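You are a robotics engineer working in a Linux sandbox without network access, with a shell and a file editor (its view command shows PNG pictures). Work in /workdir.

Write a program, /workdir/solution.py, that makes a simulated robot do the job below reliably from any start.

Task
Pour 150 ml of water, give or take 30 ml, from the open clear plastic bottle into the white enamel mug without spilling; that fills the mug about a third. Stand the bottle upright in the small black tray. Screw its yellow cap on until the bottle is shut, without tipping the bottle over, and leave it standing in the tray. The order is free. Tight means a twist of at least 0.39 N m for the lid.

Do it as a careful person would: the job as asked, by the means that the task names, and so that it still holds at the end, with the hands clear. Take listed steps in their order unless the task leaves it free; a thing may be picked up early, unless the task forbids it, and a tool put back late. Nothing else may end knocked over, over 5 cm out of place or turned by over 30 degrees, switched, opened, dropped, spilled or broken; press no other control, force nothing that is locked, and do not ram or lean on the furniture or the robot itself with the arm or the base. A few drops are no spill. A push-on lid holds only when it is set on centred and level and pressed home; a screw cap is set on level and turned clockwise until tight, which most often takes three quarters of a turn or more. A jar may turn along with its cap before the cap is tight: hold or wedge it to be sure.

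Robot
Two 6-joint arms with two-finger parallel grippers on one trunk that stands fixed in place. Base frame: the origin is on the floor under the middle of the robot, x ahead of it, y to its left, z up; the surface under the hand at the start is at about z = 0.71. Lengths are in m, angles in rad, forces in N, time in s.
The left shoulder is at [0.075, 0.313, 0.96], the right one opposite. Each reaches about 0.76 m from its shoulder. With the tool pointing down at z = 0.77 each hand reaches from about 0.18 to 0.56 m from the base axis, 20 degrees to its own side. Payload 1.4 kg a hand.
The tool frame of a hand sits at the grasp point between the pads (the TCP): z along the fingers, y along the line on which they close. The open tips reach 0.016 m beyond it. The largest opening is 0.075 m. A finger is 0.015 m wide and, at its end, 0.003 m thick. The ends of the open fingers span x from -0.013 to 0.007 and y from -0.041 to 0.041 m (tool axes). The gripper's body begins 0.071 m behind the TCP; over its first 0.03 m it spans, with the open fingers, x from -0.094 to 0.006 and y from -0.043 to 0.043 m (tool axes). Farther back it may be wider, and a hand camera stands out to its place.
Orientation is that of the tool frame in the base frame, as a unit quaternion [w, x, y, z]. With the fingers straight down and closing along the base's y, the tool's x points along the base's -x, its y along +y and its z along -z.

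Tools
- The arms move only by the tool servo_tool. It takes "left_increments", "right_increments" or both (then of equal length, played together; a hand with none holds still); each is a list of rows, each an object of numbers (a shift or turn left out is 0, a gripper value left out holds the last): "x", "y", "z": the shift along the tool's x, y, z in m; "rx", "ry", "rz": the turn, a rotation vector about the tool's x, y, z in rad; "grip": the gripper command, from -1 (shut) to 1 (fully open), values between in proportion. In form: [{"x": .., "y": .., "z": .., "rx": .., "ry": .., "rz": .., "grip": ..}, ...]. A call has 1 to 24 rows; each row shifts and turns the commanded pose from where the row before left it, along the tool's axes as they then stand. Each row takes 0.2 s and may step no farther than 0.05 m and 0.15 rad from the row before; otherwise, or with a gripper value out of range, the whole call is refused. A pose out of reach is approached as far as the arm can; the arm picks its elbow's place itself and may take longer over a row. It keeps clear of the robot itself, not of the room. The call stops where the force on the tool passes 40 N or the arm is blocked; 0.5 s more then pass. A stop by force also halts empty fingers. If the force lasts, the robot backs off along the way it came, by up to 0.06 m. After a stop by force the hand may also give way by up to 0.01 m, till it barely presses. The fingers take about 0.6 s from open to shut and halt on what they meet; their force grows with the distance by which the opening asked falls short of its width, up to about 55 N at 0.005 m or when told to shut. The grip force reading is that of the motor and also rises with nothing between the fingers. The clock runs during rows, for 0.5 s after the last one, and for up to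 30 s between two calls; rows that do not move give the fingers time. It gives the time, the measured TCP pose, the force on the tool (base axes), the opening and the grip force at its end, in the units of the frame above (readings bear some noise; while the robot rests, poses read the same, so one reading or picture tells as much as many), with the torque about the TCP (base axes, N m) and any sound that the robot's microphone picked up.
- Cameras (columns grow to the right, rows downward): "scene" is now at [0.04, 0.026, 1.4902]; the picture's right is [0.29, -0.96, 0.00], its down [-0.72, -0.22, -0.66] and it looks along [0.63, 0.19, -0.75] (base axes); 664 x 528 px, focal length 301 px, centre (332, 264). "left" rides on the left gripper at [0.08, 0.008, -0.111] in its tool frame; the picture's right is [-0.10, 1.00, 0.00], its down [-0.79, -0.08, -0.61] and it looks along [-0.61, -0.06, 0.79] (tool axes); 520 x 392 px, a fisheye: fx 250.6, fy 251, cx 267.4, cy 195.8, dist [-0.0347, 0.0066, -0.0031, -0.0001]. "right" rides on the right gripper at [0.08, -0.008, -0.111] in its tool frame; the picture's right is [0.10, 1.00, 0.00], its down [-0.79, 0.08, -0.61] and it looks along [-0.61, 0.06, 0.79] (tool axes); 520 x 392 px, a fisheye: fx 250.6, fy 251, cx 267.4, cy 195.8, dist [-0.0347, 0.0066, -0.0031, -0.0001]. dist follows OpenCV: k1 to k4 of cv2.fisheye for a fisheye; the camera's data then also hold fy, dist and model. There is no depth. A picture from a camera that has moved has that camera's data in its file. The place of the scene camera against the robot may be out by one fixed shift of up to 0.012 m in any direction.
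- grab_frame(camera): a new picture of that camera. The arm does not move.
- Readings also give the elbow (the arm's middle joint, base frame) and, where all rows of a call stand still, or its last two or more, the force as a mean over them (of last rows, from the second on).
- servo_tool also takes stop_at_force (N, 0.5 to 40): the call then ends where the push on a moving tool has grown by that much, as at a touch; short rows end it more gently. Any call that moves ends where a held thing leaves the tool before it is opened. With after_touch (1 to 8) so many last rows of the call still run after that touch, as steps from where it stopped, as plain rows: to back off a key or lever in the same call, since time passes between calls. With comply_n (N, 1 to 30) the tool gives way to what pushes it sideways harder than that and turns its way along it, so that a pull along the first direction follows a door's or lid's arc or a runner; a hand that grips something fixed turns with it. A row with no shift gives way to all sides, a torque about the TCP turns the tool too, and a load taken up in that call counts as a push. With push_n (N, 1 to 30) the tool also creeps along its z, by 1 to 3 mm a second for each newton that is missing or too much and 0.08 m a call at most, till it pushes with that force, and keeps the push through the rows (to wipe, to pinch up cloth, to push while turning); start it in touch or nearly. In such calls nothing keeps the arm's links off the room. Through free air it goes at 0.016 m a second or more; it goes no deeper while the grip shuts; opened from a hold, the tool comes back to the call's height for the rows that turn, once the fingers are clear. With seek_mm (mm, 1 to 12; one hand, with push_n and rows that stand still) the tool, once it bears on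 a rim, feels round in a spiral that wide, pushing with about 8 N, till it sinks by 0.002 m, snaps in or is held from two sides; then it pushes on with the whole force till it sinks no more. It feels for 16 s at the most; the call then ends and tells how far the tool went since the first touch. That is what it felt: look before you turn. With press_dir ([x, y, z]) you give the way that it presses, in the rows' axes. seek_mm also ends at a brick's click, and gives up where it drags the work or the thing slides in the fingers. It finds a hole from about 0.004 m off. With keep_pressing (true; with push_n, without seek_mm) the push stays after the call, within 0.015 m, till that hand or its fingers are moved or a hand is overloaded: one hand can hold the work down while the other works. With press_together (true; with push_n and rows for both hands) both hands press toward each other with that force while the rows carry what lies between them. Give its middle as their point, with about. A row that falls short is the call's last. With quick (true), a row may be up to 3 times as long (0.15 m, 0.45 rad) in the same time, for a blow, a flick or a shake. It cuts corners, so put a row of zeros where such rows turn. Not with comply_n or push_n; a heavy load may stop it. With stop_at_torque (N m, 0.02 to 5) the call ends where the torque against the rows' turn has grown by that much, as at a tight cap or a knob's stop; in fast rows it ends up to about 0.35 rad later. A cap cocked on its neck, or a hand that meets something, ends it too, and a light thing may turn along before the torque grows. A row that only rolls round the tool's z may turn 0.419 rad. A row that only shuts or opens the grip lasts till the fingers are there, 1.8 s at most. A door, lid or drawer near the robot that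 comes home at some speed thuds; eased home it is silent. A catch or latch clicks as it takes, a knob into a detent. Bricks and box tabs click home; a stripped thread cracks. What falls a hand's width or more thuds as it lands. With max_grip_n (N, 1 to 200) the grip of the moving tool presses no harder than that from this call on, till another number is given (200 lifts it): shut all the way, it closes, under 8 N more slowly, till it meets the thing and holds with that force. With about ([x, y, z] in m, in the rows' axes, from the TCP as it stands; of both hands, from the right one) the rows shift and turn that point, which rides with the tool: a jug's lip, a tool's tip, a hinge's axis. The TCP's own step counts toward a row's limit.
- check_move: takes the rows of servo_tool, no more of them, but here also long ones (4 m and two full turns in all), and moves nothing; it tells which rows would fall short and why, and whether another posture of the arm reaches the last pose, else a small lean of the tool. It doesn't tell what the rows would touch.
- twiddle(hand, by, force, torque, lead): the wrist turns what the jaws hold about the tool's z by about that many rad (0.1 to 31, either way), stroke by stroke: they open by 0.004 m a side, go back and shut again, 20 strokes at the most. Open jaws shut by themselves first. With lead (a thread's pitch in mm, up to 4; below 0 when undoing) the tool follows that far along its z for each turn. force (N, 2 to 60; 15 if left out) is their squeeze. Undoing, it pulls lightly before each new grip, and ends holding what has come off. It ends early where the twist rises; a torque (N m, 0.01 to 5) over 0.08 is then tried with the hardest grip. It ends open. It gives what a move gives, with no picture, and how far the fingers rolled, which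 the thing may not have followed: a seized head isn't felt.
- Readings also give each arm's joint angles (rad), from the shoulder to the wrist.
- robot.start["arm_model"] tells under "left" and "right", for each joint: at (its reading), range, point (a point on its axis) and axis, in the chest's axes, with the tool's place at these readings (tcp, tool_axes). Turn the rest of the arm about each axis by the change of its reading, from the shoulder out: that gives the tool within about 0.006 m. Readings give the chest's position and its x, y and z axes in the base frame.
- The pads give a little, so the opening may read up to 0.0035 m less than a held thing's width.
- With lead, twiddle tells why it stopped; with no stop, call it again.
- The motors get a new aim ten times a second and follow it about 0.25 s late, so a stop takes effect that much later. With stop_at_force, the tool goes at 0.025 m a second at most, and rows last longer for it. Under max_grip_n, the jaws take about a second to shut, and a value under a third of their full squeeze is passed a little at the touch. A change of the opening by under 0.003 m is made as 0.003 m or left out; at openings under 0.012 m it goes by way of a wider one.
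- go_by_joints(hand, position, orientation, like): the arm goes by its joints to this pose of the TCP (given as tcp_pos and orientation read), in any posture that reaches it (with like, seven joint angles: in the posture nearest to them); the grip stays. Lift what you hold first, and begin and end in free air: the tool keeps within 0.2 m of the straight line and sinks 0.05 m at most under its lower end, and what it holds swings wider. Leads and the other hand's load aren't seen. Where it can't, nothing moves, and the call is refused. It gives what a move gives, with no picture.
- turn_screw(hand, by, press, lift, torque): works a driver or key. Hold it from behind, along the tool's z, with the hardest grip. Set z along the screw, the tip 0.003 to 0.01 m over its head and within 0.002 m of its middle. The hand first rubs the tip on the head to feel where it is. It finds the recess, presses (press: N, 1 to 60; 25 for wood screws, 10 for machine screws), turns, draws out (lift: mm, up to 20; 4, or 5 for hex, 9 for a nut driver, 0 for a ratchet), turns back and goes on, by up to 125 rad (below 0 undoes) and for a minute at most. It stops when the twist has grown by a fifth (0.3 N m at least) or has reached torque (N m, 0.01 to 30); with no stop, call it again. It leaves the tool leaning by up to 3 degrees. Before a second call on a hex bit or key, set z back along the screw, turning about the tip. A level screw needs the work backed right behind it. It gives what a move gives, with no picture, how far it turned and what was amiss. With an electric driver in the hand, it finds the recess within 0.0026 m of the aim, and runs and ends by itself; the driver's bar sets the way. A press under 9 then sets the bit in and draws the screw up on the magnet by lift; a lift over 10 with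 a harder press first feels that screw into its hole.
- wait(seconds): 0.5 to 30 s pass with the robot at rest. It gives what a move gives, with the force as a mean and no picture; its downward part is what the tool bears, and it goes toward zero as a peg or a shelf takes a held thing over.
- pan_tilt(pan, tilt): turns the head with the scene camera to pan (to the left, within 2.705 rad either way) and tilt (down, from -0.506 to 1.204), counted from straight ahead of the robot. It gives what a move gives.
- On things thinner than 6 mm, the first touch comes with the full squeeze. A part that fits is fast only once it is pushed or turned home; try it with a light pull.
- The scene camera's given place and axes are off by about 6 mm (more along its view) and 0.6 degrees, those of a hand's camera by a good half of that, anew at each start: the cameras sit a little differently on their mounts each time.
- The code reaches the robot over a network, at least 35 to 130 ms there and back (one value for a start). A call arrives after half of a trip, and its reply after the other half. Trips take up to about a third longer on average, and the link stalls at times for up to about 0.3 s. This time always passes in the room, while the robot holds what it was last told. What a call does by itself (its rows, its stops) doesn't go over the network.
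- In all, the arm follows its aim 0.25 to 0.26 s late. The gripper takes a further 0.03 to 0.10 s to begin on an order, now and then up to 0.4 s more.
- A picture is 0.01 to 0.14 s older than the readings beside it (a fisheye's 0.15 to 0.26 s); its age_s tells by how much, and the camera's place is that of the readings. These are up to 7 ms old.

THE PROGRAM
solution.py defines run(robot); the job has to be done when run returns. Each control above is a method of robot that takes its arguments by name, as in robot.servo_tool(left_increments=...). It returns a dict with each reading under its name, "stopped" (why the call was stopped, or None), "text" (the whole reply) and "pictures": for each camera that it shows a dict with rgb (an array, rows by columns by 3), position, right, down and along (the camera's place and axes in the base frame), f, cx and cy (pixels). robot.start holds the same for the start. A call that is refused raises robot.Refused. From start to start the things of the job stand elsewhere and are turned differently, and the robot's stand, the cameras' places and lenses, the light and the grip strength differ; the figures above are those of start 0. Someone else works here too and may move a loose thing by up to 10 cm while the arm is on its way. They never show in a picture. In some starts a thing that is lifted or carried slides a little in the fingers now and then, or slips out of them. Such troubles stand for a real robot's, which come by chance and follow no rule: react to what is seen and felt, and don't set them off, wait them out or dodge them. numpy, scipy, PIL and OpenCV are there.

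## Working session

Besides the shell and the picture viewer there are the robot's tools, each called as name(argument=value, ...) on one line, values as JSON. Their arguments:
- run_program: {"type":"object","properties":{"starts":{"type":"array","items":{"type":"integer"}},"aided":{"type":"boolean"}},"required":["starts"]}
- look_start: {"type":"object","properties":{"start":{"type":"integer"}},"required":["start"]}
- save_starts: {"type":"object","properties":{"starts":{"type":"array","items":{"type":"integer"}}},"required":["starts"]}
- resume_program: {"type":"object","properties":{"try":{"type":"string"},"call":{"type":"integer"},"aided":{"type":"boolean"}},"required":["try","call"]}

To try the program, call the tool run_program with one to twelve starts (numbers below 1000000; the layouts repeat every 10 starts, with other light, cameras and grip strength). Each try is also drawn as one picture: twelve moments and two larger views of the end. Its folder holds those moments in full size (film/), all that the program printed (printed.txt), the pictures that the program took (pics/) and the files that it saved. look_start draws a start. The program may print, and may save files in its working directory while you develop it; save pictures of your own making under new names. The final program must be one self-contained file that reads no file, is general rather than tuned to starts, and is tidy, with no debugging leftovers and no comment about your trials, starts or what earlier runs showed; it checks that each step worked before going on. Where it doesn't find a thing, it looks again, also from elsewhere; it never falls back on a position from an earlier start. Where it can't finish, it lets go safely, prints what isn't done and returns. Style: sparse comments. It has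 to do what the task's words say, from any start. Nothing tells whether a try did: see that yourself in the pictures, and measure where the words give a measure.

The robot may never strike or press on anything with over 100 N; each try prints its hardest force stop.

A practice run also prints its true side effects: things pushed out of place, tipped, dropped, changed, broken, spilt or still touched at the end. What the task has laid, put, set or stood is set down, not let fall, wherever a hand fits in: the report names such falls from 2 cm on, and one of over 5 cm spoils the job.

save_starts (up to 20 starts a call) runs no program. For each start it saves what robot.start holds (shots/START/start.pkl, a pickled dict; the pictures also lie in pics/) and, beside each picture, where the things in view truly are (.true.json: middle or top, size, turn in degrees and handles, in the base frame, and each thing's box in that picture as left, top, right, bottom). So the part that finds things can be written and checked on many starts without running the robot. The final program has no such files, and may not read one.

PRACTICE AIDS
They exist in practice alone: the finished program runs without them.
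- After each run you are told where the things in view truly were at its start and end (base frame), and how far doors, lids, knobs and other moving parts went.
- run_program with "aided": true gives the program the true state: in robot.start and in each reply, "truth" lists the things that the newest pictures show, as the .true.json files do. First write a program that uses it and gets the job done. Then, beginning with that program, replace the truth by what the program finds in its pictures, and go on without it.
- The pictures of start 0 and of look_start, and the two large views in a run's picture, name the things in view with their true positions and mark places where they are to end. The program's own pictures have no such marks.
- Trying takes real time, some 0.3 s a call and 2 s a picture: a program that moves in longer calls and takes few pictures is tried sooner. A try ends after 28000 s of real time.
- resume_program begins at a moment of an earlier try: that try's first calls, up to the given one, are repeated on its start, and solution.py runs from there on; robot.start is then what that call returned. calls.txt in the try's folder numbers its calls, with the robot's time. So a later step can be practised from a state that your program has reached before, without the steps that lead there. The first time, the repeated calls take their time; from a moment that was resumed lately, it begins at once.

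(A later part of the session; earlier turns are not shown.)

```bash
cd /workdir && wc -l dev/*.py solution.py && cat dev/mk.sh && cat dev/base.py dev/dims.py dev/cam.py
```

```text
   169 dev/arm.py
    76 dev/arm0.py
    92 dev/base.py
    69 dev/cal.py
    48 dev/cal2.py
    32 dev/cal3.py
    12 dev/cal4.py
    65 dev/cam.py
    18 dev/d.py
    74 dev/dbg.py
    11 dev/dims.py
    25 dev/e1.py
    24 dev/e10.py
    71 dev/e2.py
    22 dev/e3.py
    31 dev/e4.py
    64 dev/e5.py
    32 dev/e6.py
    33 dev/e7.py
    32 dev/e8.py
    18 dev/e9.py
     4 dev/ed.py
    57 dev/ex.py
    73 dev/find.py
   586 dev/job.py
    19 dev/kin0.py
    16 dev/last.py
     9 dev/lib.py
    26 dev/mont.py
     8 dev/q.py
    34 dev/reach.py
    13 dev/reg.py
    36 dev/rig0.py
   197 dev/room.py
    10 dev/slides.py
    23 dev/t1.py
     7 dev/t10.py
    12 dev/t11.py
     9 dev/t12.py
     7 dev/t13.py
    11 dev/t14.py
    11 dev/t15.py
    11 dev/t16.py
    11 dev/t17.py
    11 dev/t18.py
     9 dev/t19.py
    17 dev/t2.py
    13 dev/t20.py
    21 dev/t3.py
    14 dev/t4.py
    22 dev/t5.py
    25 dev/t6.py
    13 dev/t7.py
    17 dev/t8.py
    14 dev/t9.py
    12 dev/t9b.py
    15 dev/v.py
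   254 dev/vis.py
  1521 solution.py
  4186 total
cd /workdir; cat dev/base.py dev/dims.py dev/cam.py dev/vis.py dev/find.py dev/arm.py dev/room.py dev/job.py dev/dbg.py $1 > solution.py; python3 -c "import ast;ast.parse(open('solution.py').read())"
import copy
import time  #D
import cv2
import numpy as np
from scipy import ndimage
from scipy.spatial.transform import Rotation

UP = np.array([0.0, 0.0, 1.0])
DEG = np.pi / 180
LEVEL_TOOL = np.array([[0.0, 0.0, 1.0], [0.0, 1.0, 0.0], [-1.0, 0.0, 0.0]])

SHOULDER, UPPER_ARM, FOREARM, WRIST = 0.02, 0.264, (0.245, 0.06), 0.074
HAND = np.array([0.044, 0.0, 0.1663])
JOINT_LOW = np.array([-2.5, -1.536, 0.035, -1.536, -1.536, -2.059])
JOINT_HIGH = np.array([2.5, 2.059, 3.054, 1.536, 1.536, 2.059])


def unit(v):
    v = np.asarray(v, float)
    return v / np.linalg.norm(v, axis=-1, keepdims=True)


def turn(vector):
    return Rotation.from_rotvec(vector).as_matrix()


def turn_vector(matrix):
    return Rotation.from_matrix(matrix).as_rotvec()


def heading(angle):
    return np.stack([np.cos(angle), np.sin(angle), 0.0 * angle], -1)


def pose(position, axes=np.eye(3)):
    t = np.eye(4)
    t[:3, :3], t[:3, 3] = axes, position
    return t


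def apply(t, points):
    return np.asarray(points) @ t[:3, :3].T + t[:3, 3]


def inverse(t):
    return pose(-t[:3, :3].T @ t[:3, 3], t[:3, :3].T)


def shifted(t, shift):
    return pose(t[:3, 3] + shift, t[:3, :3])


def turned_about(t, point, vector):
    r = turn(vector)
    return pose(point + r @ (t[:3, 3] - point), r @ t[:3, :3])


def tool_axes(yaw, pitch, roll=0.0):
    return turn(yaw * UP) @ turn([0, pitch, 0]) @ turn([roll, 0, 0]) @ LEVEL_TOOL


def blend(a, b, s):
    r = a[:3, :3] @ turn(s * turn_vector(a[:3, :3].T @ b[:3, :3]))
    return pose((1 - s) * a[:3, 3] + s * b[:3, 3], r)


def joints_for(base, t):
    w = t[:3, 3] - t[:3, :3] @ HAND - base
    yaw = np.arctan2(w[1], w[0])
    m = turn(-yaw * UP) @ t[:3, :3] @ LEVEL_TOOL.T
    pitch, swing, roll = np.arctan2(-m[2, 0], m[0, 0]), np.arcsin(np.clip(m[1, 0], -1, 1)), np.arctan2(-m[1, 2], m[1, 1])
    out, up = np.hypot(w[0], w[1]) - SHOULDER - WRIST * np.cos(pitch), w[2] + WRIST * np.sin(pitch)
    span, fore = np.hypot(out, up), np.hypot(*FOREARM)
    slack = UPPER_ARM + fore - span
    span = np.clip(span, 0.02, UPPER_ARM + fore)
    at_shoulder = np.arccos(np.clip((UPPER_ARM ** 2 + span ** 2 - fore ** 2) / (2 * UPPER_ARM * span), -1, 1))
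    at_elbow = np.arccos(np.clip((UPPER_ARM ** 2 + fore ** 2 - span ** 2) / (2 * UPPER_ARM * fore), -1, 1))
    lean = np.arctan2(out, up) - at_shoulder
    elbow = np.pi - at_elbow + np.arctan2(FOREARM[1], FOREARM[0])
    q = np.array([yaw, lean, elbow, pitch - (lean + elbow - np.pi / 2), swing, roll])
    return q, min(slack, 0.1 * np.min(q - JOINT_LOW), 0.1 * np.min(JOINT_HIGH - q))


def chain(base, q):
    t = pose(base, turn(q[0] * UP)) @ pose([SHOULDER, 0, 0], turn([0, q[1], 0]))
    frames = [t]
    for offset, vector in (([0, 0, UPPER_ARM], [0, q[2] - np.pi / 2, 0]), ([FOREARM[0], 0, FOREARM[1]], [0, q[3], 0]),
                           ([WRIST, 0, 0], [0, 0, q[4]]), ([0, 0, 0], [q[5], 0, 0])):
        t = t @ pose(offset, turn(vector))
        frames.append(t)
    frames.append(t @ pose(LEVEL_TOOL @ HAND, LEVEL_TOOL))
    return frames

TABLE = 0.71
BOTTLE_RADIUS, BOTTLE_HEIGHT, LABEL_FOOT, LABEL_LINE, SQUEEZED = 0.0327, 0.213, 0.0618, 0.1108, 0.961
RING_RADIUS, RING_HEIGHT, RING_HALF = 0.0153, 0.1987, (0.0006, 0.0022)
MUG_RIM, RIM_HALF, MUG_WALL, MUG_HEIGHT = 0.043, 0.0016, 0.0406, 0.08
MUG_BORE, MUG_FLOOR = 0.0393, 0.003
CAP_RADIUS, CAP_TOP, CAP_HEIGHT, CAP_SEAT = 0.0158, 0.0152, 0.0127, 0.205
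TRAY_HALF, TRAY_HEIGHT, TRAY_WALL, TRAY_FLOOR = (0.075, 0.065), 0.03, 0.0035, 0.0035
FINGER_EDGES = (((0.003, 0.0375, 0.0148), (-0.004, 0.0375, 0.0148)),
                ((-0.008, 0.0376, 0.0124), (-0.037, 0.0401, -0.0112)),
                ((0.005, 0.0417, 0.0128), (0.005, 0.045, -0.0052)))


class View:
    def __init__(self, picture, place=None):
        self.rgb = picture['rgb']
        axes = np.array([picture['right'], picture['down'], picture['along']], float).T
        self.place = pose(picture['position'], Rotation.from_matrix(axes).as_matrix()) if place is None else place
        self.focal = np.array([picture['f'], picture.get('fy', picture['f'])], float)
        self.centre = np.array([picture['cx'], picture['cy']], float) - 0.5
        self.dist = np.array(picture['dist'], float) if picture.get('model') == 'fisheye' else None
        self.cache = {}

    def within(self, frame):
        view = copy.copy(self)
        view.place = inverse(frame) @ self.place
        return view

    def maps(self, blur):
        if blur not in self.cache:
            self.cache[blur] = colour_maps(self.rgb, blur)
        return self.cache[blur]

    def inside(self, pixels, margin=2):
        return ((pixels > margin) & (pixels < np.array(self.rgb.shape[1::-1]) - 1 - margin)).all(-1)

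    @property
    def eye(self):
        return self.place[:3, 3]

    def bend(self, angle):
        a2 = angle * angle
        return angle * (1 + a2 * (self.dist[0] + a2 * (self.dist[1] + a2 * (self.dist[2] + a2 * self.dist[3]))))

    def project(self, points):
        p = (np.asarray(points) - self.eye) @ self.place[:3, :3]
        if self.dist is None:
            return p[..., :2] / np.maximum(p[..., 2:], 1e-3) * self.focal + self.centre
        r = np.maximum(np.linalg.norm(p[..., :2], axis=-1, keepdims=True), 1e-9)
        return p[..., :2] / r * self.bend(np.minimum(np.arctan2(r, p[..., 2:]), 1.6)) * self.focal + self.centre

    def rays(self, pixels):
        m = (np.asarray(pixels, float) - self.centre) / self.focal
        if self.dist is None:
            return unit(np.concatenate([m, np.ones_like(m[..., :1])], -1)) @ self.place[:3, :3].T
        r = np.maximum(np.linalg.norm(m, axis=-1, keepdims=True), 1e-9)
        angle = r.copy()
        for _ in range(8):
            angle = angle + r - self.bend(angle)
        return np.concatenate([m / r * np.sin(angle), np.cos(angle)], -1) @ self.place[:3, :3].T

    def on_level(self, pixels, height):
        d = self.rays(pixels)
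        return self.eye + d * (height - self.eye[2]) / np.minimum(d[..., 2:], -1e-3)

    def sample(self, image, pixels):
        p = np.asarray(pixels, np.float32).reshape(-1, 2)
        pad = -len(p) % 1024
        grid = np.concatenate([p, np.zeros((pad, 2), np.float32)]).reshape(-1, 1024, 2)
        out = cv2.remap(image, grid, None, cv2.INTER_LINEAR, borderMode=cv2.BORDER_REPLICATE)
        return out.reshape(-1, *image.shape[2:])[:len(p)].reshape(*np.shape(pixels)[:-1], *image.shape[2:])


def circle(radius, height, count=48):
    a = np.arange(count) * 2 * np.pi / count
    return np.stack([radius * np.cos(a), radius * np.sin(a), np.full(count, float(height))], -1)
```

```bash
cd /workdir && cat dev/job.py | head -420
```

```text
WANTED_ML, TIGHT = 150.0, 0.5
BOTTLE_GRIP, CAP_GRIP, CAP_OPEN = 30, 40, CAP_OPENING / 0.0375 - 1
FULL_WEIGHT = 4.8
ML_PER_DEGREE = ((50, 64, 68, 72, 76, 80, 84, 92, 98), (2.0, 3.0, 4.5, 7.5, 13.0, 19.0, 23.0, 20.0, 10.0))


class Rig(Planner):
    """The robot, what its hands hold and where the things are."""

    def __init__(self, robot):
        super().__init__()
        self.robot, self.state = robot, dict(robot.start)
        self.arms = Arm(self, 'left'), Arm(self, 'right')
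        self.holder = self.capper = None
        self.cap_on, self.doubted = False, set()

    def call(self, name, **arguments):
        reply = getattr(self.robot, name)(**arguments)
        self.state.update(reply)
        return reply

    def other(self, arm):
        return self.arms[arm is self.arms[0]]

    def obstacles(self, arm):
        other = self.other(arm)
        return np.r_[other.balls(), bottle_balls(other.tool @ other.held)] if other is self.holder else other.balls()

    def travel(self, arm, t, grip=None):
        skip = ('bottle',) * bool(self.holder and self.holder.weight) + ('cap',) * bool(self.capper or self.cap_on)
        arm.move(*self.route(arm, t, arm.opening, skip=skip, others=self.obstacles(arm)), speed=0.24, rate=0.72, grip=grip)

    def park(self, arm):
        home = pose([0.33, -0.4 * arm.inward, 1.02], tool_axes(0, 50 * DEG))
        if gap(arm.tool, home)[0] > 0.05:
            self.travel(arm, home, grip=None if arm is self.capper else 1)

    def withdraw(self, arm, grip=1):
        """Opens the hand and draws it straight back."""
        arm.relax()
        arm.grip(grip)
        arm.held, arm.load_point = None, np.zeros(3)
        self.holder, self.capper = (None if a is arm else a for a in (self.holder, self.capper))
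        arm.move(arm.tool @ pose([0, 0, -0.06]), speed=0.08)
        arm.move(shifted(arm.goal, 0.05 * (UP - heading(yaw_of(arm.goal)))))

    def shape(self, name):
        return 'capped ' + name if self.cap_on and name in ('bottle', 'ring') else name

    def survey(self, *names):
        """Finds things with the head's camera, and with the hands' cameras if it can't."""
        missing = list(names)
        for arm in self.arms:
            if arm is not self.holder:
                self.park(arm)
        for view in self.overviews():
            for name in list(missing):
                avoid = [ball for arm in self.arms for ball in arm.balls() if np.linalg.norm(ball[:3] - view.eye) > 0.3]
                if name == 'cap':
                    avoid += [np.r_[apply(self.things['bottle'], RING_HEIGHT * UP), 0.025], np.r_[apply(self.things['mug'], 0.04 * UP), 0.04]]
                place = scan(view, self.shape(name), avoid)
                if place is not None:
                    self.things[name] = place
                    missing.remove(name)
            if not missing:
                break
        else:
            raise Trouble('cannot find the ' + ' or the '.join(missing))
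        if 'bottle' in names and self.in_tray():
            self.things['bottle'] = shifted(self.things['bottle'], TRAY_FLOOR * UP)

    def head_view(self):
        return View(self.call('grab_frame', camera='scene')['pictures']['scene'])

    def overviews(self):
        for pan, tilt in ((0.05, 0.9), (-0.1, 1.0)):
            self.call('pan_tilt', pan=pan, tilt=tilt)
            yield self.head_view()
        for spread in (0.45, 0.0, 0.85):
            for arm in self.arms:
                if arm is not self.holder:
                    yaw = arm.inward * spread
                    self.travel(arm, pose(arm.base + 0.44 * heading(yaw) + 0.06 * UP, tool_axes(yaw, 62 * DEG)))
                    view = arm.look()
                    self.park(arm)
                    yield view

    def in_tray(self):
        offset = apply(inverse(self.things['tray']), self.things['bottle'][:3, 3])[:2]
        return (np.abs(offset) < np.array(TRAY_HALF) - BOTTLE_RADIUS + 0.012).all()

    def see(self, arm, name, guess, spread, lean):
        place = find(arm.look(), self.shape(name), guess, spread, lean)
        if place is None:
            raise Trouble(f'the {arm.side} camera does not see the {name} where it should be')
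        return place

    def align(self, arm, name, spread):
        """Makes the arm's readings agree with where the thing is known to stand."""
        known, pivot = self.things[name], SHAPES[name][1]
        try:
            seen = self.see(arm, name, known, spread, 0.06)
            seen = arm.align(seen, pivot, apply(known, pivot * UP), upright=name == 'bottle')
            if np.hypot(*(arm.base - arm.read_base)[:2]) > 0.04 and name not in self.doubted:
                self.doubted.add(name)
                raise Trouble(f'the {name} seems to have been moved')
        except Trouble:
            arm.shift_base(arm.read_base - arm.base)
            raise
        return seen


class Carrying(Rig):
    """Takes the bottle up, carries it and stands it in the tray."""
    bottle_weight, taken_from = FULL_WEIGHT, None

    def look_round(self, *more):
        if self.holder:
            self.hold_aside()
            self.survey('tray', 'mug', *more)
        else:
            self.survey('tray', 'bottle', 'mug', *more)

    def grip_bottle(self, arm, yaw):
        def stand_off(back, up):
            return shifted(headed(bottle, yaw) @ GRIP_ON_BOTTLE, up * UP - back * heading(yaw))

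        bottle = self.things['bottle']
        self.travel(arm, stand_off(0.16, 0.06), grip=1)
        self.align(arm, 'bottle', 0.04)
        try:
            arm.move(stand_off(0.075, 0.01), speed=0.12)
            self.align(arm, 'bottle', 0.015)
            arm.move(stand_off(0.045, 0), speed=0.06)
            arm.settle(arm.goal)
            arm.move(stand_off(0, 0), speed=0.05)
            for _ in range(2):
                bottle = headed(self.see(arm, 'label', bottle, 0.008, 0.015), yaw)
                far, turned = gap(arm.tool, stand_off(0, 0))
                if far < 0.003 and turned < 0.04:
                    break
                arm.settle(stand_off(0, 0))
            arm.grip(-1, max_grip_n=BOTTLE_GRIP)
            tell(arm, 'gripped')  #D
            if not 0.053 < arm.opening < 0.068:
                raise Trouble('the fingers did not close on the bottle')
        except Trouble:
            self.withdraw(arm)
            raise
        arm.held = inverse(arm.tool) @ bottle
        arm.held[1, 3] -= apply(arm.held, GRIP_HEIGHT * UP)[1]
        arm.load_point = apply(arm.held, 0.075 * UP)
        self.holder, self.taken_from = arm, self.things['bottle']

    def measure_bottle(self, view):
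        """Gives how far the bottle has slid in the fingers."""
        arm = self.holder
        if arm.opening < 0.05:
            raise Trouble('the bottle has left the fingers')
        if not any(arm.see_held(view, 'held bottle', spread, 0.08) for spread in (0.012, 0.025)):
            return np.inf
        arm.load_point = apply(arm.held, 0.075 * UP)
        note('    in hand', inverse(arm.held)[:3, 3] * 1000, turn_vector((arm.held @ GRIP_ON_BOTTLE)[:3, :3]) / DEG)  #D
        return gap(inverse(arm.held), GRIP_ON_BOTTLE)[0]

    def lift_bottle(self):
        arm = self.holder
        try:
            arm.move(arm.tool, weight=0.85 * self.bottle_weight, ramp=3.0)
            arm.move(shifted(arm.goal, 0.03 * UP), speed=0.06, track=False)
            if self.measure_bottle(arm.look()) > 0.012:
                raise Trouble('the bottle slid in the fingers')
        except Trouble:
            self.set_down(self.taken_from[2, 3])
            raise
        inward = -heading(arm.bearing(arm.goal[:3, 3]))
        arm.move(shifted(arm.tool, 0.02 * UP), speed=0.06)
        rise = TABLE + CARRY_HEIGHT - (arm.goal @ arm.held)[2, 3]
        arm.move(shifted(arm.goal, rise * UP), shifted(arm.goal, rise * UP + 0.03 * inward), speed=0.1)
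        self.bottle_weight = arm.borne()
        tell(arm, 'lifted')  #D

    def set_down(self, floor, within=np.inf):
        arm = self.holder
        if arm.weight:
            arm.move(shifted(arm.tool, min(0.0, floor - (arm.tool @ arm.held)[2, 3]) * UP), speed=0.02)
            tell(arm, 'touch')  #D
            if (arm.tool @ arm.held)[2, 3] > floor + within:
                self.measure_bottle(arm.look())
            if (arm.tool @ arm.held)[2, 3] > floor + within:
                arm.move(shifted(arm.goal, 0.06 * UP), speed=0.05, track=False)
                arm.shift_base(arm.read_base - arm.base)
                raise Trouble('the bottle meets something above the floor of the tray')
            arm.relax(ramp=2.0)
            arm.relax()
        tell(arm, 'down')  #D
        self.things['bottle'] = pose((arm.tool @ arm.held)[:3, 3] * [1, 1, 0] + floor * UP)
        self.withdraw(arm)

    def carry(self, *places, **options):
        arm = self.holder
        arm.move(*[place @ inverse(arm.held) for place in places], **options)

    def carry_upright(self, foot, yaw, lean=0.0):
        arm = self.holder
        now = arm.tool @ arm.held
        here = pose(now[:3, 3], turn(yaw_of(now) * UP))
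        there, rise = pose(foot, turn(yaw * UP) @ turn([0, lean, 0])), foot[2] - now[2, 3]
        if gap(now, there)[0] > 0.015:
            self.carry(*[shifted(here, rise * UP)] * int(rise > 0.015), there, speed=0.12, rate=0.5)

    def hold_aside(self):
        """Holds the bottle out of the way, leaning so that the head's camera sees its neck."""
        arm = self.holder
        self.park(self.other(arm))
        self.carry_upright(arm.base * [1, 1, 0] + 0.42 * heading(0.2 * arm.inward) + (TABLE + 0.13) * UP, 0.4 * arm.inward, -0.15)
        self.measure_bottle(arm.look())
        self.things['bottle'] = arm.tool @ arm.held

    def sight_neck(self, view, spread):
        arm = self.holder
        felt = arm.tool @ arm.held
        ring = find(view, self.shape('ring'), felt, [spread, spread, 0.001], 0.01)
        if ring is not None:
            arm.align(felt, RING_HEIGHT, apply(ring, RING_HEIGHT * UP))
        return ring is not None

    def stand_bottle(self):
        """Sets the held bottle down in the tray, guided by the head's camera."""
        arm = self.holder
        self.look_round()
        sighted = self.sight_neck(self.head_view(), 0.04)
        tray = shifted(self.things['tray'], TRAY_FLOOR * UP)
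        yaw = self.bottle_grip(arm, tray, self.bottle_weight)[1]
        self.carry_upright(tray[:3, 3] + CARRY_HEIGHT * UP, yaw)
        self.measure_bottle(arm.look())
        self.sight_neck(self.head_view(), 0.015 if sighted else 0.03)
        for height, speed in ((0.05, 0.06), (0.01, 0.03)):
            self.carry(pose(tray[:3, 3] + height * UP, turn(yaw * UP)), speed=speed)
            tell(arm, 'over tray')  #D
        self.set_down(tray[2, 3], 0.016)

    def take_bottle(self, arm):
        if self.holder is self.other(arm):
            self.stand_bottle()
            self.look_round()
        if not self.holder:
            self.grip_bottle(arm, self.bottle_grip(arm, self.things['bottle'], self.bottle_weight)[1])
            self.lift_bottle()

    def put_bottle_in_tray(self):
        for _ in range(3):
            if self.holder:
                self.stand_bottle()
            self.look_round()
            if self.in_tray():
                return
            free = [arm for arm in self.arms if arm is not self.capper]
            self.take_bottle(max(free, key=lambda arm: self.bottle_grip(arm, self.things['bottle'], self.bottle_weight)))
        raise Trouble('the bottle does not stay in the tray')


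class Pouring(Carrying):
    """One hand tilts the bottle by small steps while the other hand's camera watches the level in the mug."""
    gauge, volume, tilt, flowing_at = None, 0.0, 0.0, 0.0

    def fill_mug(self):
        self.look_round()
        grips = {arm: 0.03 if arm is self.holder else self.bottle_grip(arm, self.things['bottle'], self.bottle_weight)[0] for arm in self.arms}
        pours = {arm: self.pour(arm, self.bottle_weight)[0] for arm in self.arms}
        note('plans', [(a.side, round(grips[a], 3), round(pours[a], 3)) for a in self.arms])  #D
        arm = max(self.arms, key=lambda a: max(min(grips[a], pours[a]), pours[a] - 0.012))
        if grips[arm] < min(0.008, grips[self.other(arm)]):
            self.take_bottle(self.other(arm))
        self.take_bottle(arm)
        watcher, yaw = self.other(arm), self.pour(arm, self.bottle_weight)[1]
        self.park(watcher)
        self.carry_upright(pouring(self.things['mug'][:3, 3], yaw, arm.inward, 0)[:3, 3], yaw)
        if self.measure_bottle(arm.look()) > 0.015:
            self.stand_bottle()
            raise Trouble('the bottle has slid too far to pour')
        self.travel(watcher, self.view_of_mug(watcher, arm, yaw))
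        self.pour_water(arm, watcher, yaw)
        if self.volume < WANTED_ML - 15:
            raise Trouble('there is too little water in the mug')

    def pour_water(self, arm, watcher, yaw):
        def tilt_to(tilt, **options):
            tilts = np.linspace(self.tilt, tilt, int(abs(tilt - self.tilt) / 8) + 2)[1:]
            self.tilt = tilt
            self.carry(*[pouring(mug[:3, 3], yaw, arm.inward, t * DEG) for t in tilts], **options)

        def watch(at_rest=True):
            view = watcher.look(at_rest)
            still = find(view, 'mug', watched, 0.008, 0.02)
            if still is None or gap(still, headed(watched, yaw_of(still)))[0] > 0.012:
                raise Trouble('the mug is no longer where it was')
            poured(arm, mug, self, arm.inward)  #D
            return view, still

        mug = self.things['mug']
        watched = self.see(watcher, 'mug', mug, 0.04, 0.06)
        try:
            for tilt, spread in ((40, 0.04), (54, 0.015)):
                tilt_to(tilt, speed=0.1, rate=0.4)
                view = arm.look()
                self.measure_bottle(view)
                seen = find(view, 'mug', mug, spread, 0.06)
                if seen is None:
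                    raise Trouble('cannot see the mug beside the bottle')
                mug = turned_about(seen, apply(arm.tool @ arm.held, BOTTLE_HEIGHT * UP), np.cross(seen[:3, 2], UP))
            self.gauge = self.gauge or Gauge(*watch())
            self.meter(tilt_to, watch)
            tilt_to(self.tilt - 12, speed=0.1, rate=0.5)
            self.volume = self.gauge.read(*watch()) or self.volume
            note('final volume', self.volume)  #D
        finally:
            tilt_to(0, speed=0.12, rate=0.4)
        self.bottle_weight = arm.borne()

    def meter(self, tilt_to, watch):
        loads, rise = [], 0.0
        if self.volume:
            tilt_to(max(self.tilt, self.flowing_at - 5), speed=0.05, rate=0.3)
        while self.volume + 1.2 * rise < WANTED_ML and self.tilt < 100:
            step = np.clip(0.2 * (WANTED_ML + 10 - self.volume) - 0.5 * rise, 2.0, 12.0)
            tilt_to(self.tilt + min(5.0, step / np.interp(self.tilt, *ML_PER_DEGREE)), speed=0.05, rate=0.3)
            loads.append(self.holder.borne())
            if len(loads) % 4 == 0:
                self.measure_bottle(self.holder.look(False))
            last, seen = self.volume, self.gauge.read(*watch(False))
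            lost = 102 * (np.mean(loads[:8]) - np.mean(loads[-6:]))
            if seen > max(last - 20, 0):
                self.volume = seen
            elif last > 40 or lost > 110:
                self.volume = max(last + step, 110 * (lost > 110))
            rise = np.clip(self.volume - last, 0, 15)
            self.flowing_at = self.tilt
            note('      volume', round(self.volume), 'seen', round(seen), 'step', round(step, 1), 'lost', round(lost))  #D


class Capping(Carrying):
    """One hand holds the bottle in the tray while the other sets the cap on and screws it down."""
    screwed, cap_grasp, screwer, neck = 0.0, None, None, None

    def fetch_cap(self):
        self.look_round('cap')
        standing, self.things['bottle'] = self.things['bottle'], shifted(self.things['tray'], TRAY_FLOOR * UP)
        plans = [(self.cap_grip(arm, ('bottle',) * aside)[0] - aside * (0.002 if self.holder is self.other(arm) else 0.008), k, aside)
                 for k, arm in enumerate(self.arms) for aside in (False, True)]
        note('cap plans', [(round(float(p[0]), 3), *p[1:]) for p in plans])  #D
        _, k, aside = max(plans)
        arm, self.things['bottle'] = self.arms[k], standing
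        if aside and self.holder is not self.other(arm):
            self.take_bottle(self.other(arm))
            self.look_round('cap')
        elif self.holder and not aside:
            self.stand_bottle()
            self.look_round('cap')
        self.pick_cap(arm, ('bottle',) * aside)

    def pick_cap(self, arm, skip):
        def stand_off(back):
            return pose(cap[:3, 3], turn(yaw * UP)) @ grip_on_cap(pitch) @ pose([0, 0, -back])

        cap = self.things['cap']
        for spread in (0.04, 0.02):
            ease, yaw, pitch = self.cap_grip(arm, skip)
            note('cap grip', ease, yaw / DEG, pitch / DEG)  #D
            self.travel(arm, shifted(stand_off(0.12), 0.02 * UP), grip=CAP_OPEN)
            self.align(arm, 'cap', spread)
        arm.held = self.cap_grasp = inverse(grip_on_cap(pitch))
        try:
            for back, spread in ((0.04, 0.012), (0.015, 0.006)):
                arm.move(stand_off(back), speed=0.08)
                seen = find(arm.look(), 'cap', pose(cap[:3, 3]), spread, 0.04)
                cap = cap if seen is None else seen
            arm.move(stand_off(0), speed=0.03)
            self.pinch_cap(arm, arm.goal)
            arm.move(arm.tool @ pose([0, 0, -0.025]), speed=0.05)
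            if not self.measure_cap(arm, arm.look(), 0.012, 0.08) or gap(arm.held, self.cap_grasp)[0] > 0.006:
                arm.move(arm.goal @ pose([0, 0, 0.025]), speed=0.03)
                raise Trouble('the cap does not sit well in the fingers')
        except Trouble:
            self.withdraw(arm, CAP_OPEN)
            raise
        self.capper = self.screwer = arm
        arm.move(arm.goal @ pose([0, 0, -0.095]), speed=0.1)

    def pinch_cap(self, arm, t):
        arm.settle(t, 0.0035, 5)
        if gap(arm.tool, t)[0] > 0.006:
            raise Trouble('the fingers do not get to the cap')
        arm.grip(-1, max_grip_n=CAP_GRIP)
        tell(arm, 'cap gripped')  #D
        if not 0.026 < arm.opening < 0.035:
            raise Trouble('the fingers did not close on the cap')

    def measure_cap(self, arm, view, spread, lean):
        if arm.opening < 0.026:
            raise Trouble('the cap has left the fingers')
        seen = arm.see_held(view, 'cap', spread, lean)
        note('    cap in hand', seen, (inverse(self.cap_grasp) @ arm.held)[:3, 3] * 1000, turn_vector((inverse(self.cap_grasp) @ arm.held)[:3, :3]) / DEG)  #D
        return seen

    def put_cap_down(self):
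        arm = self.capper
        spots = self.things['cap'][:3, 3] + grid([0, -0.04], [0, -0.05, 0.05], [0])
        poses = [pose(spot, turn((arm.bearing(spot) + offset) * UP)) @ inverse(arm.held) for spot in spots for offset in spaced(1.0, 11)]
        t = max(poses, key=lambda t: self.ease(arm, [t, t @ pose([0, 0, -0.1])], CAP_OPENING, skip=('cap',), others=self.obstacles(arm)))
        self.travel(arm, shifted(t @ pose([0, 0, -0.08]), 0.02 * UP))
        arm.move(shifted(t, 0.02 * UP), speed=0.08)
        arm.move(shifted(t, -0.012 * UP), speed=0.03)
        self.withdraw(arm, CAP_OPEN)

    def close_bottle(self):
        if not self.capper and not self.cap_on:
            self.fetch_cap()
```

```bash
cd /workdir && cat dev/job.py | tail -n +421; cat dev/dbg.py
```

```text
        self.put_bottle_in_tray()
        arm, holder, bottle = self.screwer, self.other(self.screwer), self.things['bottle']
        arm.held = arm.held if self.capper else self.cap_grasp
        ease, hold_yaw, yaw, stroke = self.screwing(holder, arm)
        note('screwing', ease, hold_yaw / DEG, yaw / DEG, stroke / DEG)  #D
        stand_off = shifted(headed(bottle, yaw), 0.255 * UP - 0.11 * heading(yaw)) @ inverse(arm.held)
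        self.travel(arm, stand_off, grip=None if self.capper else CAP_OPEN)
        self.align(arm, 'bottle', 0.04)
        arm.move(stand_off, speed=0.1)
        self.align(arm, 'bottle', 0.012)
        if self.capper and not self.measure_cap(arm, arm.look(), 0.012, 0.15):
            self.put_cap_down()
            raise Trouble('the cap has slid in the fingers')
        self.grip_bottle(holder, hold_yaw)
        try:
            if self.cap_on:
                self.neck = bottle
                arm.move(self.on_neck(yaw) @ pose([0, 0, -0.045]), speed=0.08)
                self.sight_ring(arm, 0.012)
                arm.move(self.on_neck(yaw), speed=0.04)
                self.grip_on_neck(arm, yaw)
            else:
                self.seat_cap(arm, bottle, yaw)
            self.tighten(arm, yaw, stroke)
        finally:
            if self.cap_on:
                self.withdraw(arm, CAP_OPEN)
            else:
                arm.move(turned_about(shifted(arm.tool, 0.025 * UP), bottle[:3, 3], 0.3 * UP), stand_off, speed=0.06, weight=0.0)
            self.park(arm)
            self.withdraw(holder)
            self.park(holder)

    def seat_cap(self, arm, bottle, yaw):
        """Sets the cap on the neck and turns it until it sinks into the thread."""
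        def over(height, turned=0.0):
            return shifted(headed(bottle, yaw + turned), height * UP + trim) @ inverse(arm.held)

        def miss():
            view = arm.look()
            self.measure_cap(arm, view, 0.002, 0.015)
            ring = find(view, 'ring', bottle, 0.008, 0.01)
            if ring is None:
                raise Trouble('cannot see the cap over the neck')
            offset = apply(ring, RING_HEIGHT * UP) - (arm.tool @ arm.held)[:3, 3]
            seated(arm, offset * [1, 1, 0], RING_HEIGHT - offset[2], yaw)  #D
            return offset * [1, 1, 0], RING_HEIGHT - offset[2]

        trim = np.zeros(3)
        arm.move(over(0.24), speed=0.08)
        offset, height = miss()
        bottle = pose((arm.tool @ arm.held)[:3, 3] + offset - height * UP)
        for nudge in (0, 0.002, -0.002, 0, 0.004, -0.004):
            for _ in range(4):
                arm.bias = np.zeros(6)
                arm.move(over(0.232, 0.25), speed=0.06, track=False)
                arm.move(over(0.218), speed=0.03, rate=0.4, track=False)
                offset, height = miss()
                offset = offset + nudge * heading(yaw)
                trim = trim + offset * (0.5 if np.linalg.norm(offset) < 0.001 else 0.9) - 0.7 * (height - 0.218) * UP
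                if np.linalg.norm(offset) < 0.0013:
                    break
            arm.move(over(0.211, -0.05), speed=0.02, track=False, weight=-2.5)
            for turned in (0.35, 0.65):
                arm.move(over(0.209, -turned), rate=0.4, track=False)
                if miss()[1] < BOTTLE_HEIGHT - 0.0035:
                    self.cap_on, self.screwed, self.neck = True, turned, pose((arm.tool @ arm.held)[:3, 3] - CAP_SEAT * UP)
                    return
            arm.move(over(0.232, -turned), speed=0.04, weight=0.0, track=False)
        raise Trouble('the cap does not find the thread')

    def on_neck(self, yaw):
        return shifted(headed(self.neck, yaw), (CAP_SEAT - 0.001) * UP) @ inverse(self.cap_grasp)

    def sight_ring(self, arm, spread):
        ring = find(arm.look(), 'ring', self.neck, spread, 0.02)
        if ring is not None:
            self.neck = pose(apply(ring, RING_HEIGHT * UP) - RING_HEIGHT * UP)

    def grip_on_neck(self, arm, yaw):
        self.sight_ring(arm, 0.007)
        arm.held = self.cap_grasp
        self.pinch_cap(arm, self.on_neck(yaw))
        arm.move(arm.tool, weight=-1.0, track=False)

    def twist_cap(self, arm, angle, **options):
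        end, centre = arm.goal, (arm.goal @ arm.held)[:3, 3]
        arm.move(*[turned_about(end, centre, a * UP) for a in np.linspace(0, angle, int(abs(angle) / 0.18) + 2)[1:]], track=False, **options)

    def regrip_cap(self, arm, yaw):
        arm.move(arm.tool, weight=0.0, track=False)
        arm.grip(CAP_OPEN)
        yaws = np.linspace(yaw_of(arm.goal), yaw, 8)[1:]
        arm.bias = np.zeros(6)
        arm.move(*[self.on_neck(a) for a in yaws], rate=0.7, track=False)
        self.grip_on_neck(arm, yaw)

    def tighten(self, arm, yaw, stroke):
        running = []
        while self.screwed < 4 * np.pi:
            turned, twist = yaw - yaw_of(arm.goal), arm.read('wrist_torque')[2]
            excess = twist - min(np.median(running) if len(running) > 2 else np.inf, 0.2)
            screwed(arm, self.other(arm), self.screwed, twist, excess)  #D
            if excess > TIGHT and self.screwed > 2.2:
                return
            if excess > TIGHT:
                self.take_cap_off(arm, yaw, stroke)
                raise Trouble('the cap went on crooked')
            if excess < 0.1 and turned > 0.1:
                running.append(twist)
            step = 0.175 if excess < 0.12 else 0.06
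            if turned + step > stroke + (0.02 if excess < 0.12 else 0.2):
                self.regrip_cap(arm, yaw)
            self.twist_cap(arm, -step, rate=0.45)
            self.screwed += step
        raise Trouble('the cap does not get tight')

    def take_cap_off(self, arm, yaw, stroke):
        while True:
            turned = yaw - yaw_of(arm.goal)
            self.twist_cap(arm, turned, rate=0.45, weight=0.0)
            self.screwed -= turned
            if self.screwed < -0.5:
                break
            self.regrip_cap(arm, yaw - stroke)
        self.cap_on, self.capper = False, arm


class Job(Pouring, Capping):
    def attempt(self, step, tries=6):
        for _ in range(tries):
            try:
                self.let_go_of_lost_things()
                step()
                return True
            except (Trouble, self.robot.Refused) as trouble:
                print(f'Trouble: {trouble}.')
                note('TROUBLE', trouble)  #D
        return False

    def let_go_of_lost_things(self):
        if self.capper and self.capper.opening < 0.026:
            self.withdraw(self.capper, CAP_OPEN)
        if self.holder and (self.holder.opening < 0.05 or not self.holder.weight):
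            self.withdraw(self.holder)

    def free_hands(self):
        if self.holder and not self.attempt(self.stand_bottle, 2):
            self.carry_upright(self.taken_from[:3, 3] + CARRY_HEIGHT * UP, self.holder.bearing(self.taken_from[:3, 3]))
            self.set_down(self.taken_from[2, 3])
        if self.capper:
            self.put_cap_down()
        for arm in self.arms:
            self.park(arm)


def run(robot):
    job = Job(robot)
    steps = (('pour the water', job.fill_mug), ('screw the cap on', job.close_bottle),
             ('stand the bottle in the tray', job.put_bottle_in_tray))
    for k, (_, step) in enumerate(steps):
        if not job.attempt(step):
            job.attempt(job.free_hands, 2)
            print('Not done: ' + '; '.join(name for name, _ in steps[k:]) + '.')
            return
    print(f'Done: about {job.volume:.0f} ml are in the mug and the shut bottle stands in the tray.')


import pickle, traceback
np.set_printoptions(precision=2, suppress=True, linewidth=200)
DBG = dict(shots=[], truth={}, job=None, calls=0)
NAMES = dict({'held bottle': 'water bottle', 'capped bottle': 'water bottle', 'capped ring': 'water bottle'}, bottle='water bottle', label='water bottle', ring='water bottle', mug='enamel mug', cap='lid', tray='small tray')
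_call = Job.call

def dbg_call(self, name, **a):
    DBG['job'] = self
    r = _call(self, name, **a)
    DBG['calls'] += 1
    if r.get('stopped') or r.get('sound'): note('!!', name, r.get('stopped'), r.get('sound'))
    for t in r.get('truth') or []: DBG['truth'][t['name']] = t
    if name == 'grab_frame':
        side = a['camera']
        DBG['shots'].append(dict(tag='', camera=side, pic=r['pictures'][side], truth=r.get('truth'), fits=[], call=DBG['calls'],
                                 state={k: v for k, v in self.state.items() if k not in ('pictures', 'truth', 'text', 'arm_model')}))
    return r
Job.call = dbg_call

LOG = open('log.txt', 'w')
def note(*a):
    j = DBG['job']
    print(f"[{j.state['time_s']:.0f}s c{DBG['calls']} p{len(DBG['shots']) - 1}]" if j else '', *a, file=LOG, flush=True)

def true_of(name):
    return next((t for t in DBG['shots'][-1]['truth'] or [] if t['name'] == NAMES[name]), None)

def keep(view, name, place, guess=None):
    s = DBG['shots'][-1]; s['place'] = view.place; s['fits'].append((name, place, guess)); s['tag'] += name + ' '

def found(view, name, place, support, guess, strayed, spread, lean):
    keep(view, name, place, guess); DBG['shots'][-1].setdefault('args', []).append((name, guess, spread, lean, place, support))
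    p = SHAPES[name][1] * UP
    note(' ', name, apply(place, p) * 1000, 'moved', (apply(place, p) - apply(guess, p)) * 1000, 'sup', support, f'stray {strayed.max():.1f}')

def scanned(view, name, place, score, support):
    keep(view, name, place)
    t = true_of(name)
    note('  scan', name, place[:2, 3] * 1000, f'score {score:.2f}', support, t and 'err', t and (place[:2, 3] - t['centre'][:2]) * 1000)

def gauged(view, profile, heights, level, contrast):
    DBG['shots'][-1]['gauge'] = (profile, heights, level, contrast)
    note(f'    level {level * 1000:.1f} contrast {contrast:.3f}')

def tell(arm, tag, *more):
    t = DBG['truth'].get('water bottle')
    note(tag, arm.side, arm.tool[:3, 3] * 1000, 'err', (arm.tool[:3, 3] - arm.goal[:3, 3]) * 1000, f'W {arm.borne():.2f} lead {gap(arm.aim, arm.tool)[0] * 1000:.0f} w {arm.opening}', *more, t and ('true', t['centre'], t['tilt']))

def poured(arm, mug, job, side):
    b, m = true_of('bottle'), true_of('mug')
    felt = arm.tool @ arm.held
    lip = apply(felt, [0, side * LIP_RADIUS, BOTTLE_HEIGHT]) - mug[:3, 3]
    true = ''
    if b and m:
        ax = unit(felt[:3, 2] * [1, 1, 0]); t = b['tilt'] * DEG
        true = (np.array(b['centre']) + .1065 * (ax * np.sin(t) + UP * np.cos(t)) + LIP_RADIUS * (ax * np.cos(t) - UP * np.sin(t)) - (np.array(m['centre'][:2] + [TABLE]) - .0153 * heading(m['yaw'] * DEG))) * 1000
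    note(f'tilt {job.tilt:.1f} read {np.arccos(felt[2, 2]) / DEG:.1f} true {b and b["tilt"]} lip', lip * 1000, 'true', true, f'W {arm.borne():.2f} lead {gap(arm.aim, arm.tool)[0] * 1000:.0f}')

def seated(arm, offset, height, yaw):
    b, c = true_of('bottle'), true_of('cap')
    F = np.array([heading(yaw), heading(yaw + np.pi / 2)])
    note('seat', F @ offset * 1000, f'h {height * 1000:.1f} z {arm.tool[2, 3] * 1000:.1f}', b and c and ('true', F @ (np.array(b['centre']) - c['centre']) * 1000, round((c['centre'][2] - b['centre'][2] + .1) * 1000), c['tilt'], b['tilt']))

def screwed(arm, holder, total, twist, excess):
    note(f'screw {total / DEG:.0f} T {twist} ex {excess:.2f} hold {holder.read("wrist_torque")[2]} w {arm.opening} z {arm.tool[2, 3] * 1000:.1f}')

_run = run
def run(robot):
    try:
        _run(robot)
    finally:
        pickle.dump(DBG['shots'], open('shots.pkl', 'wb'))
```

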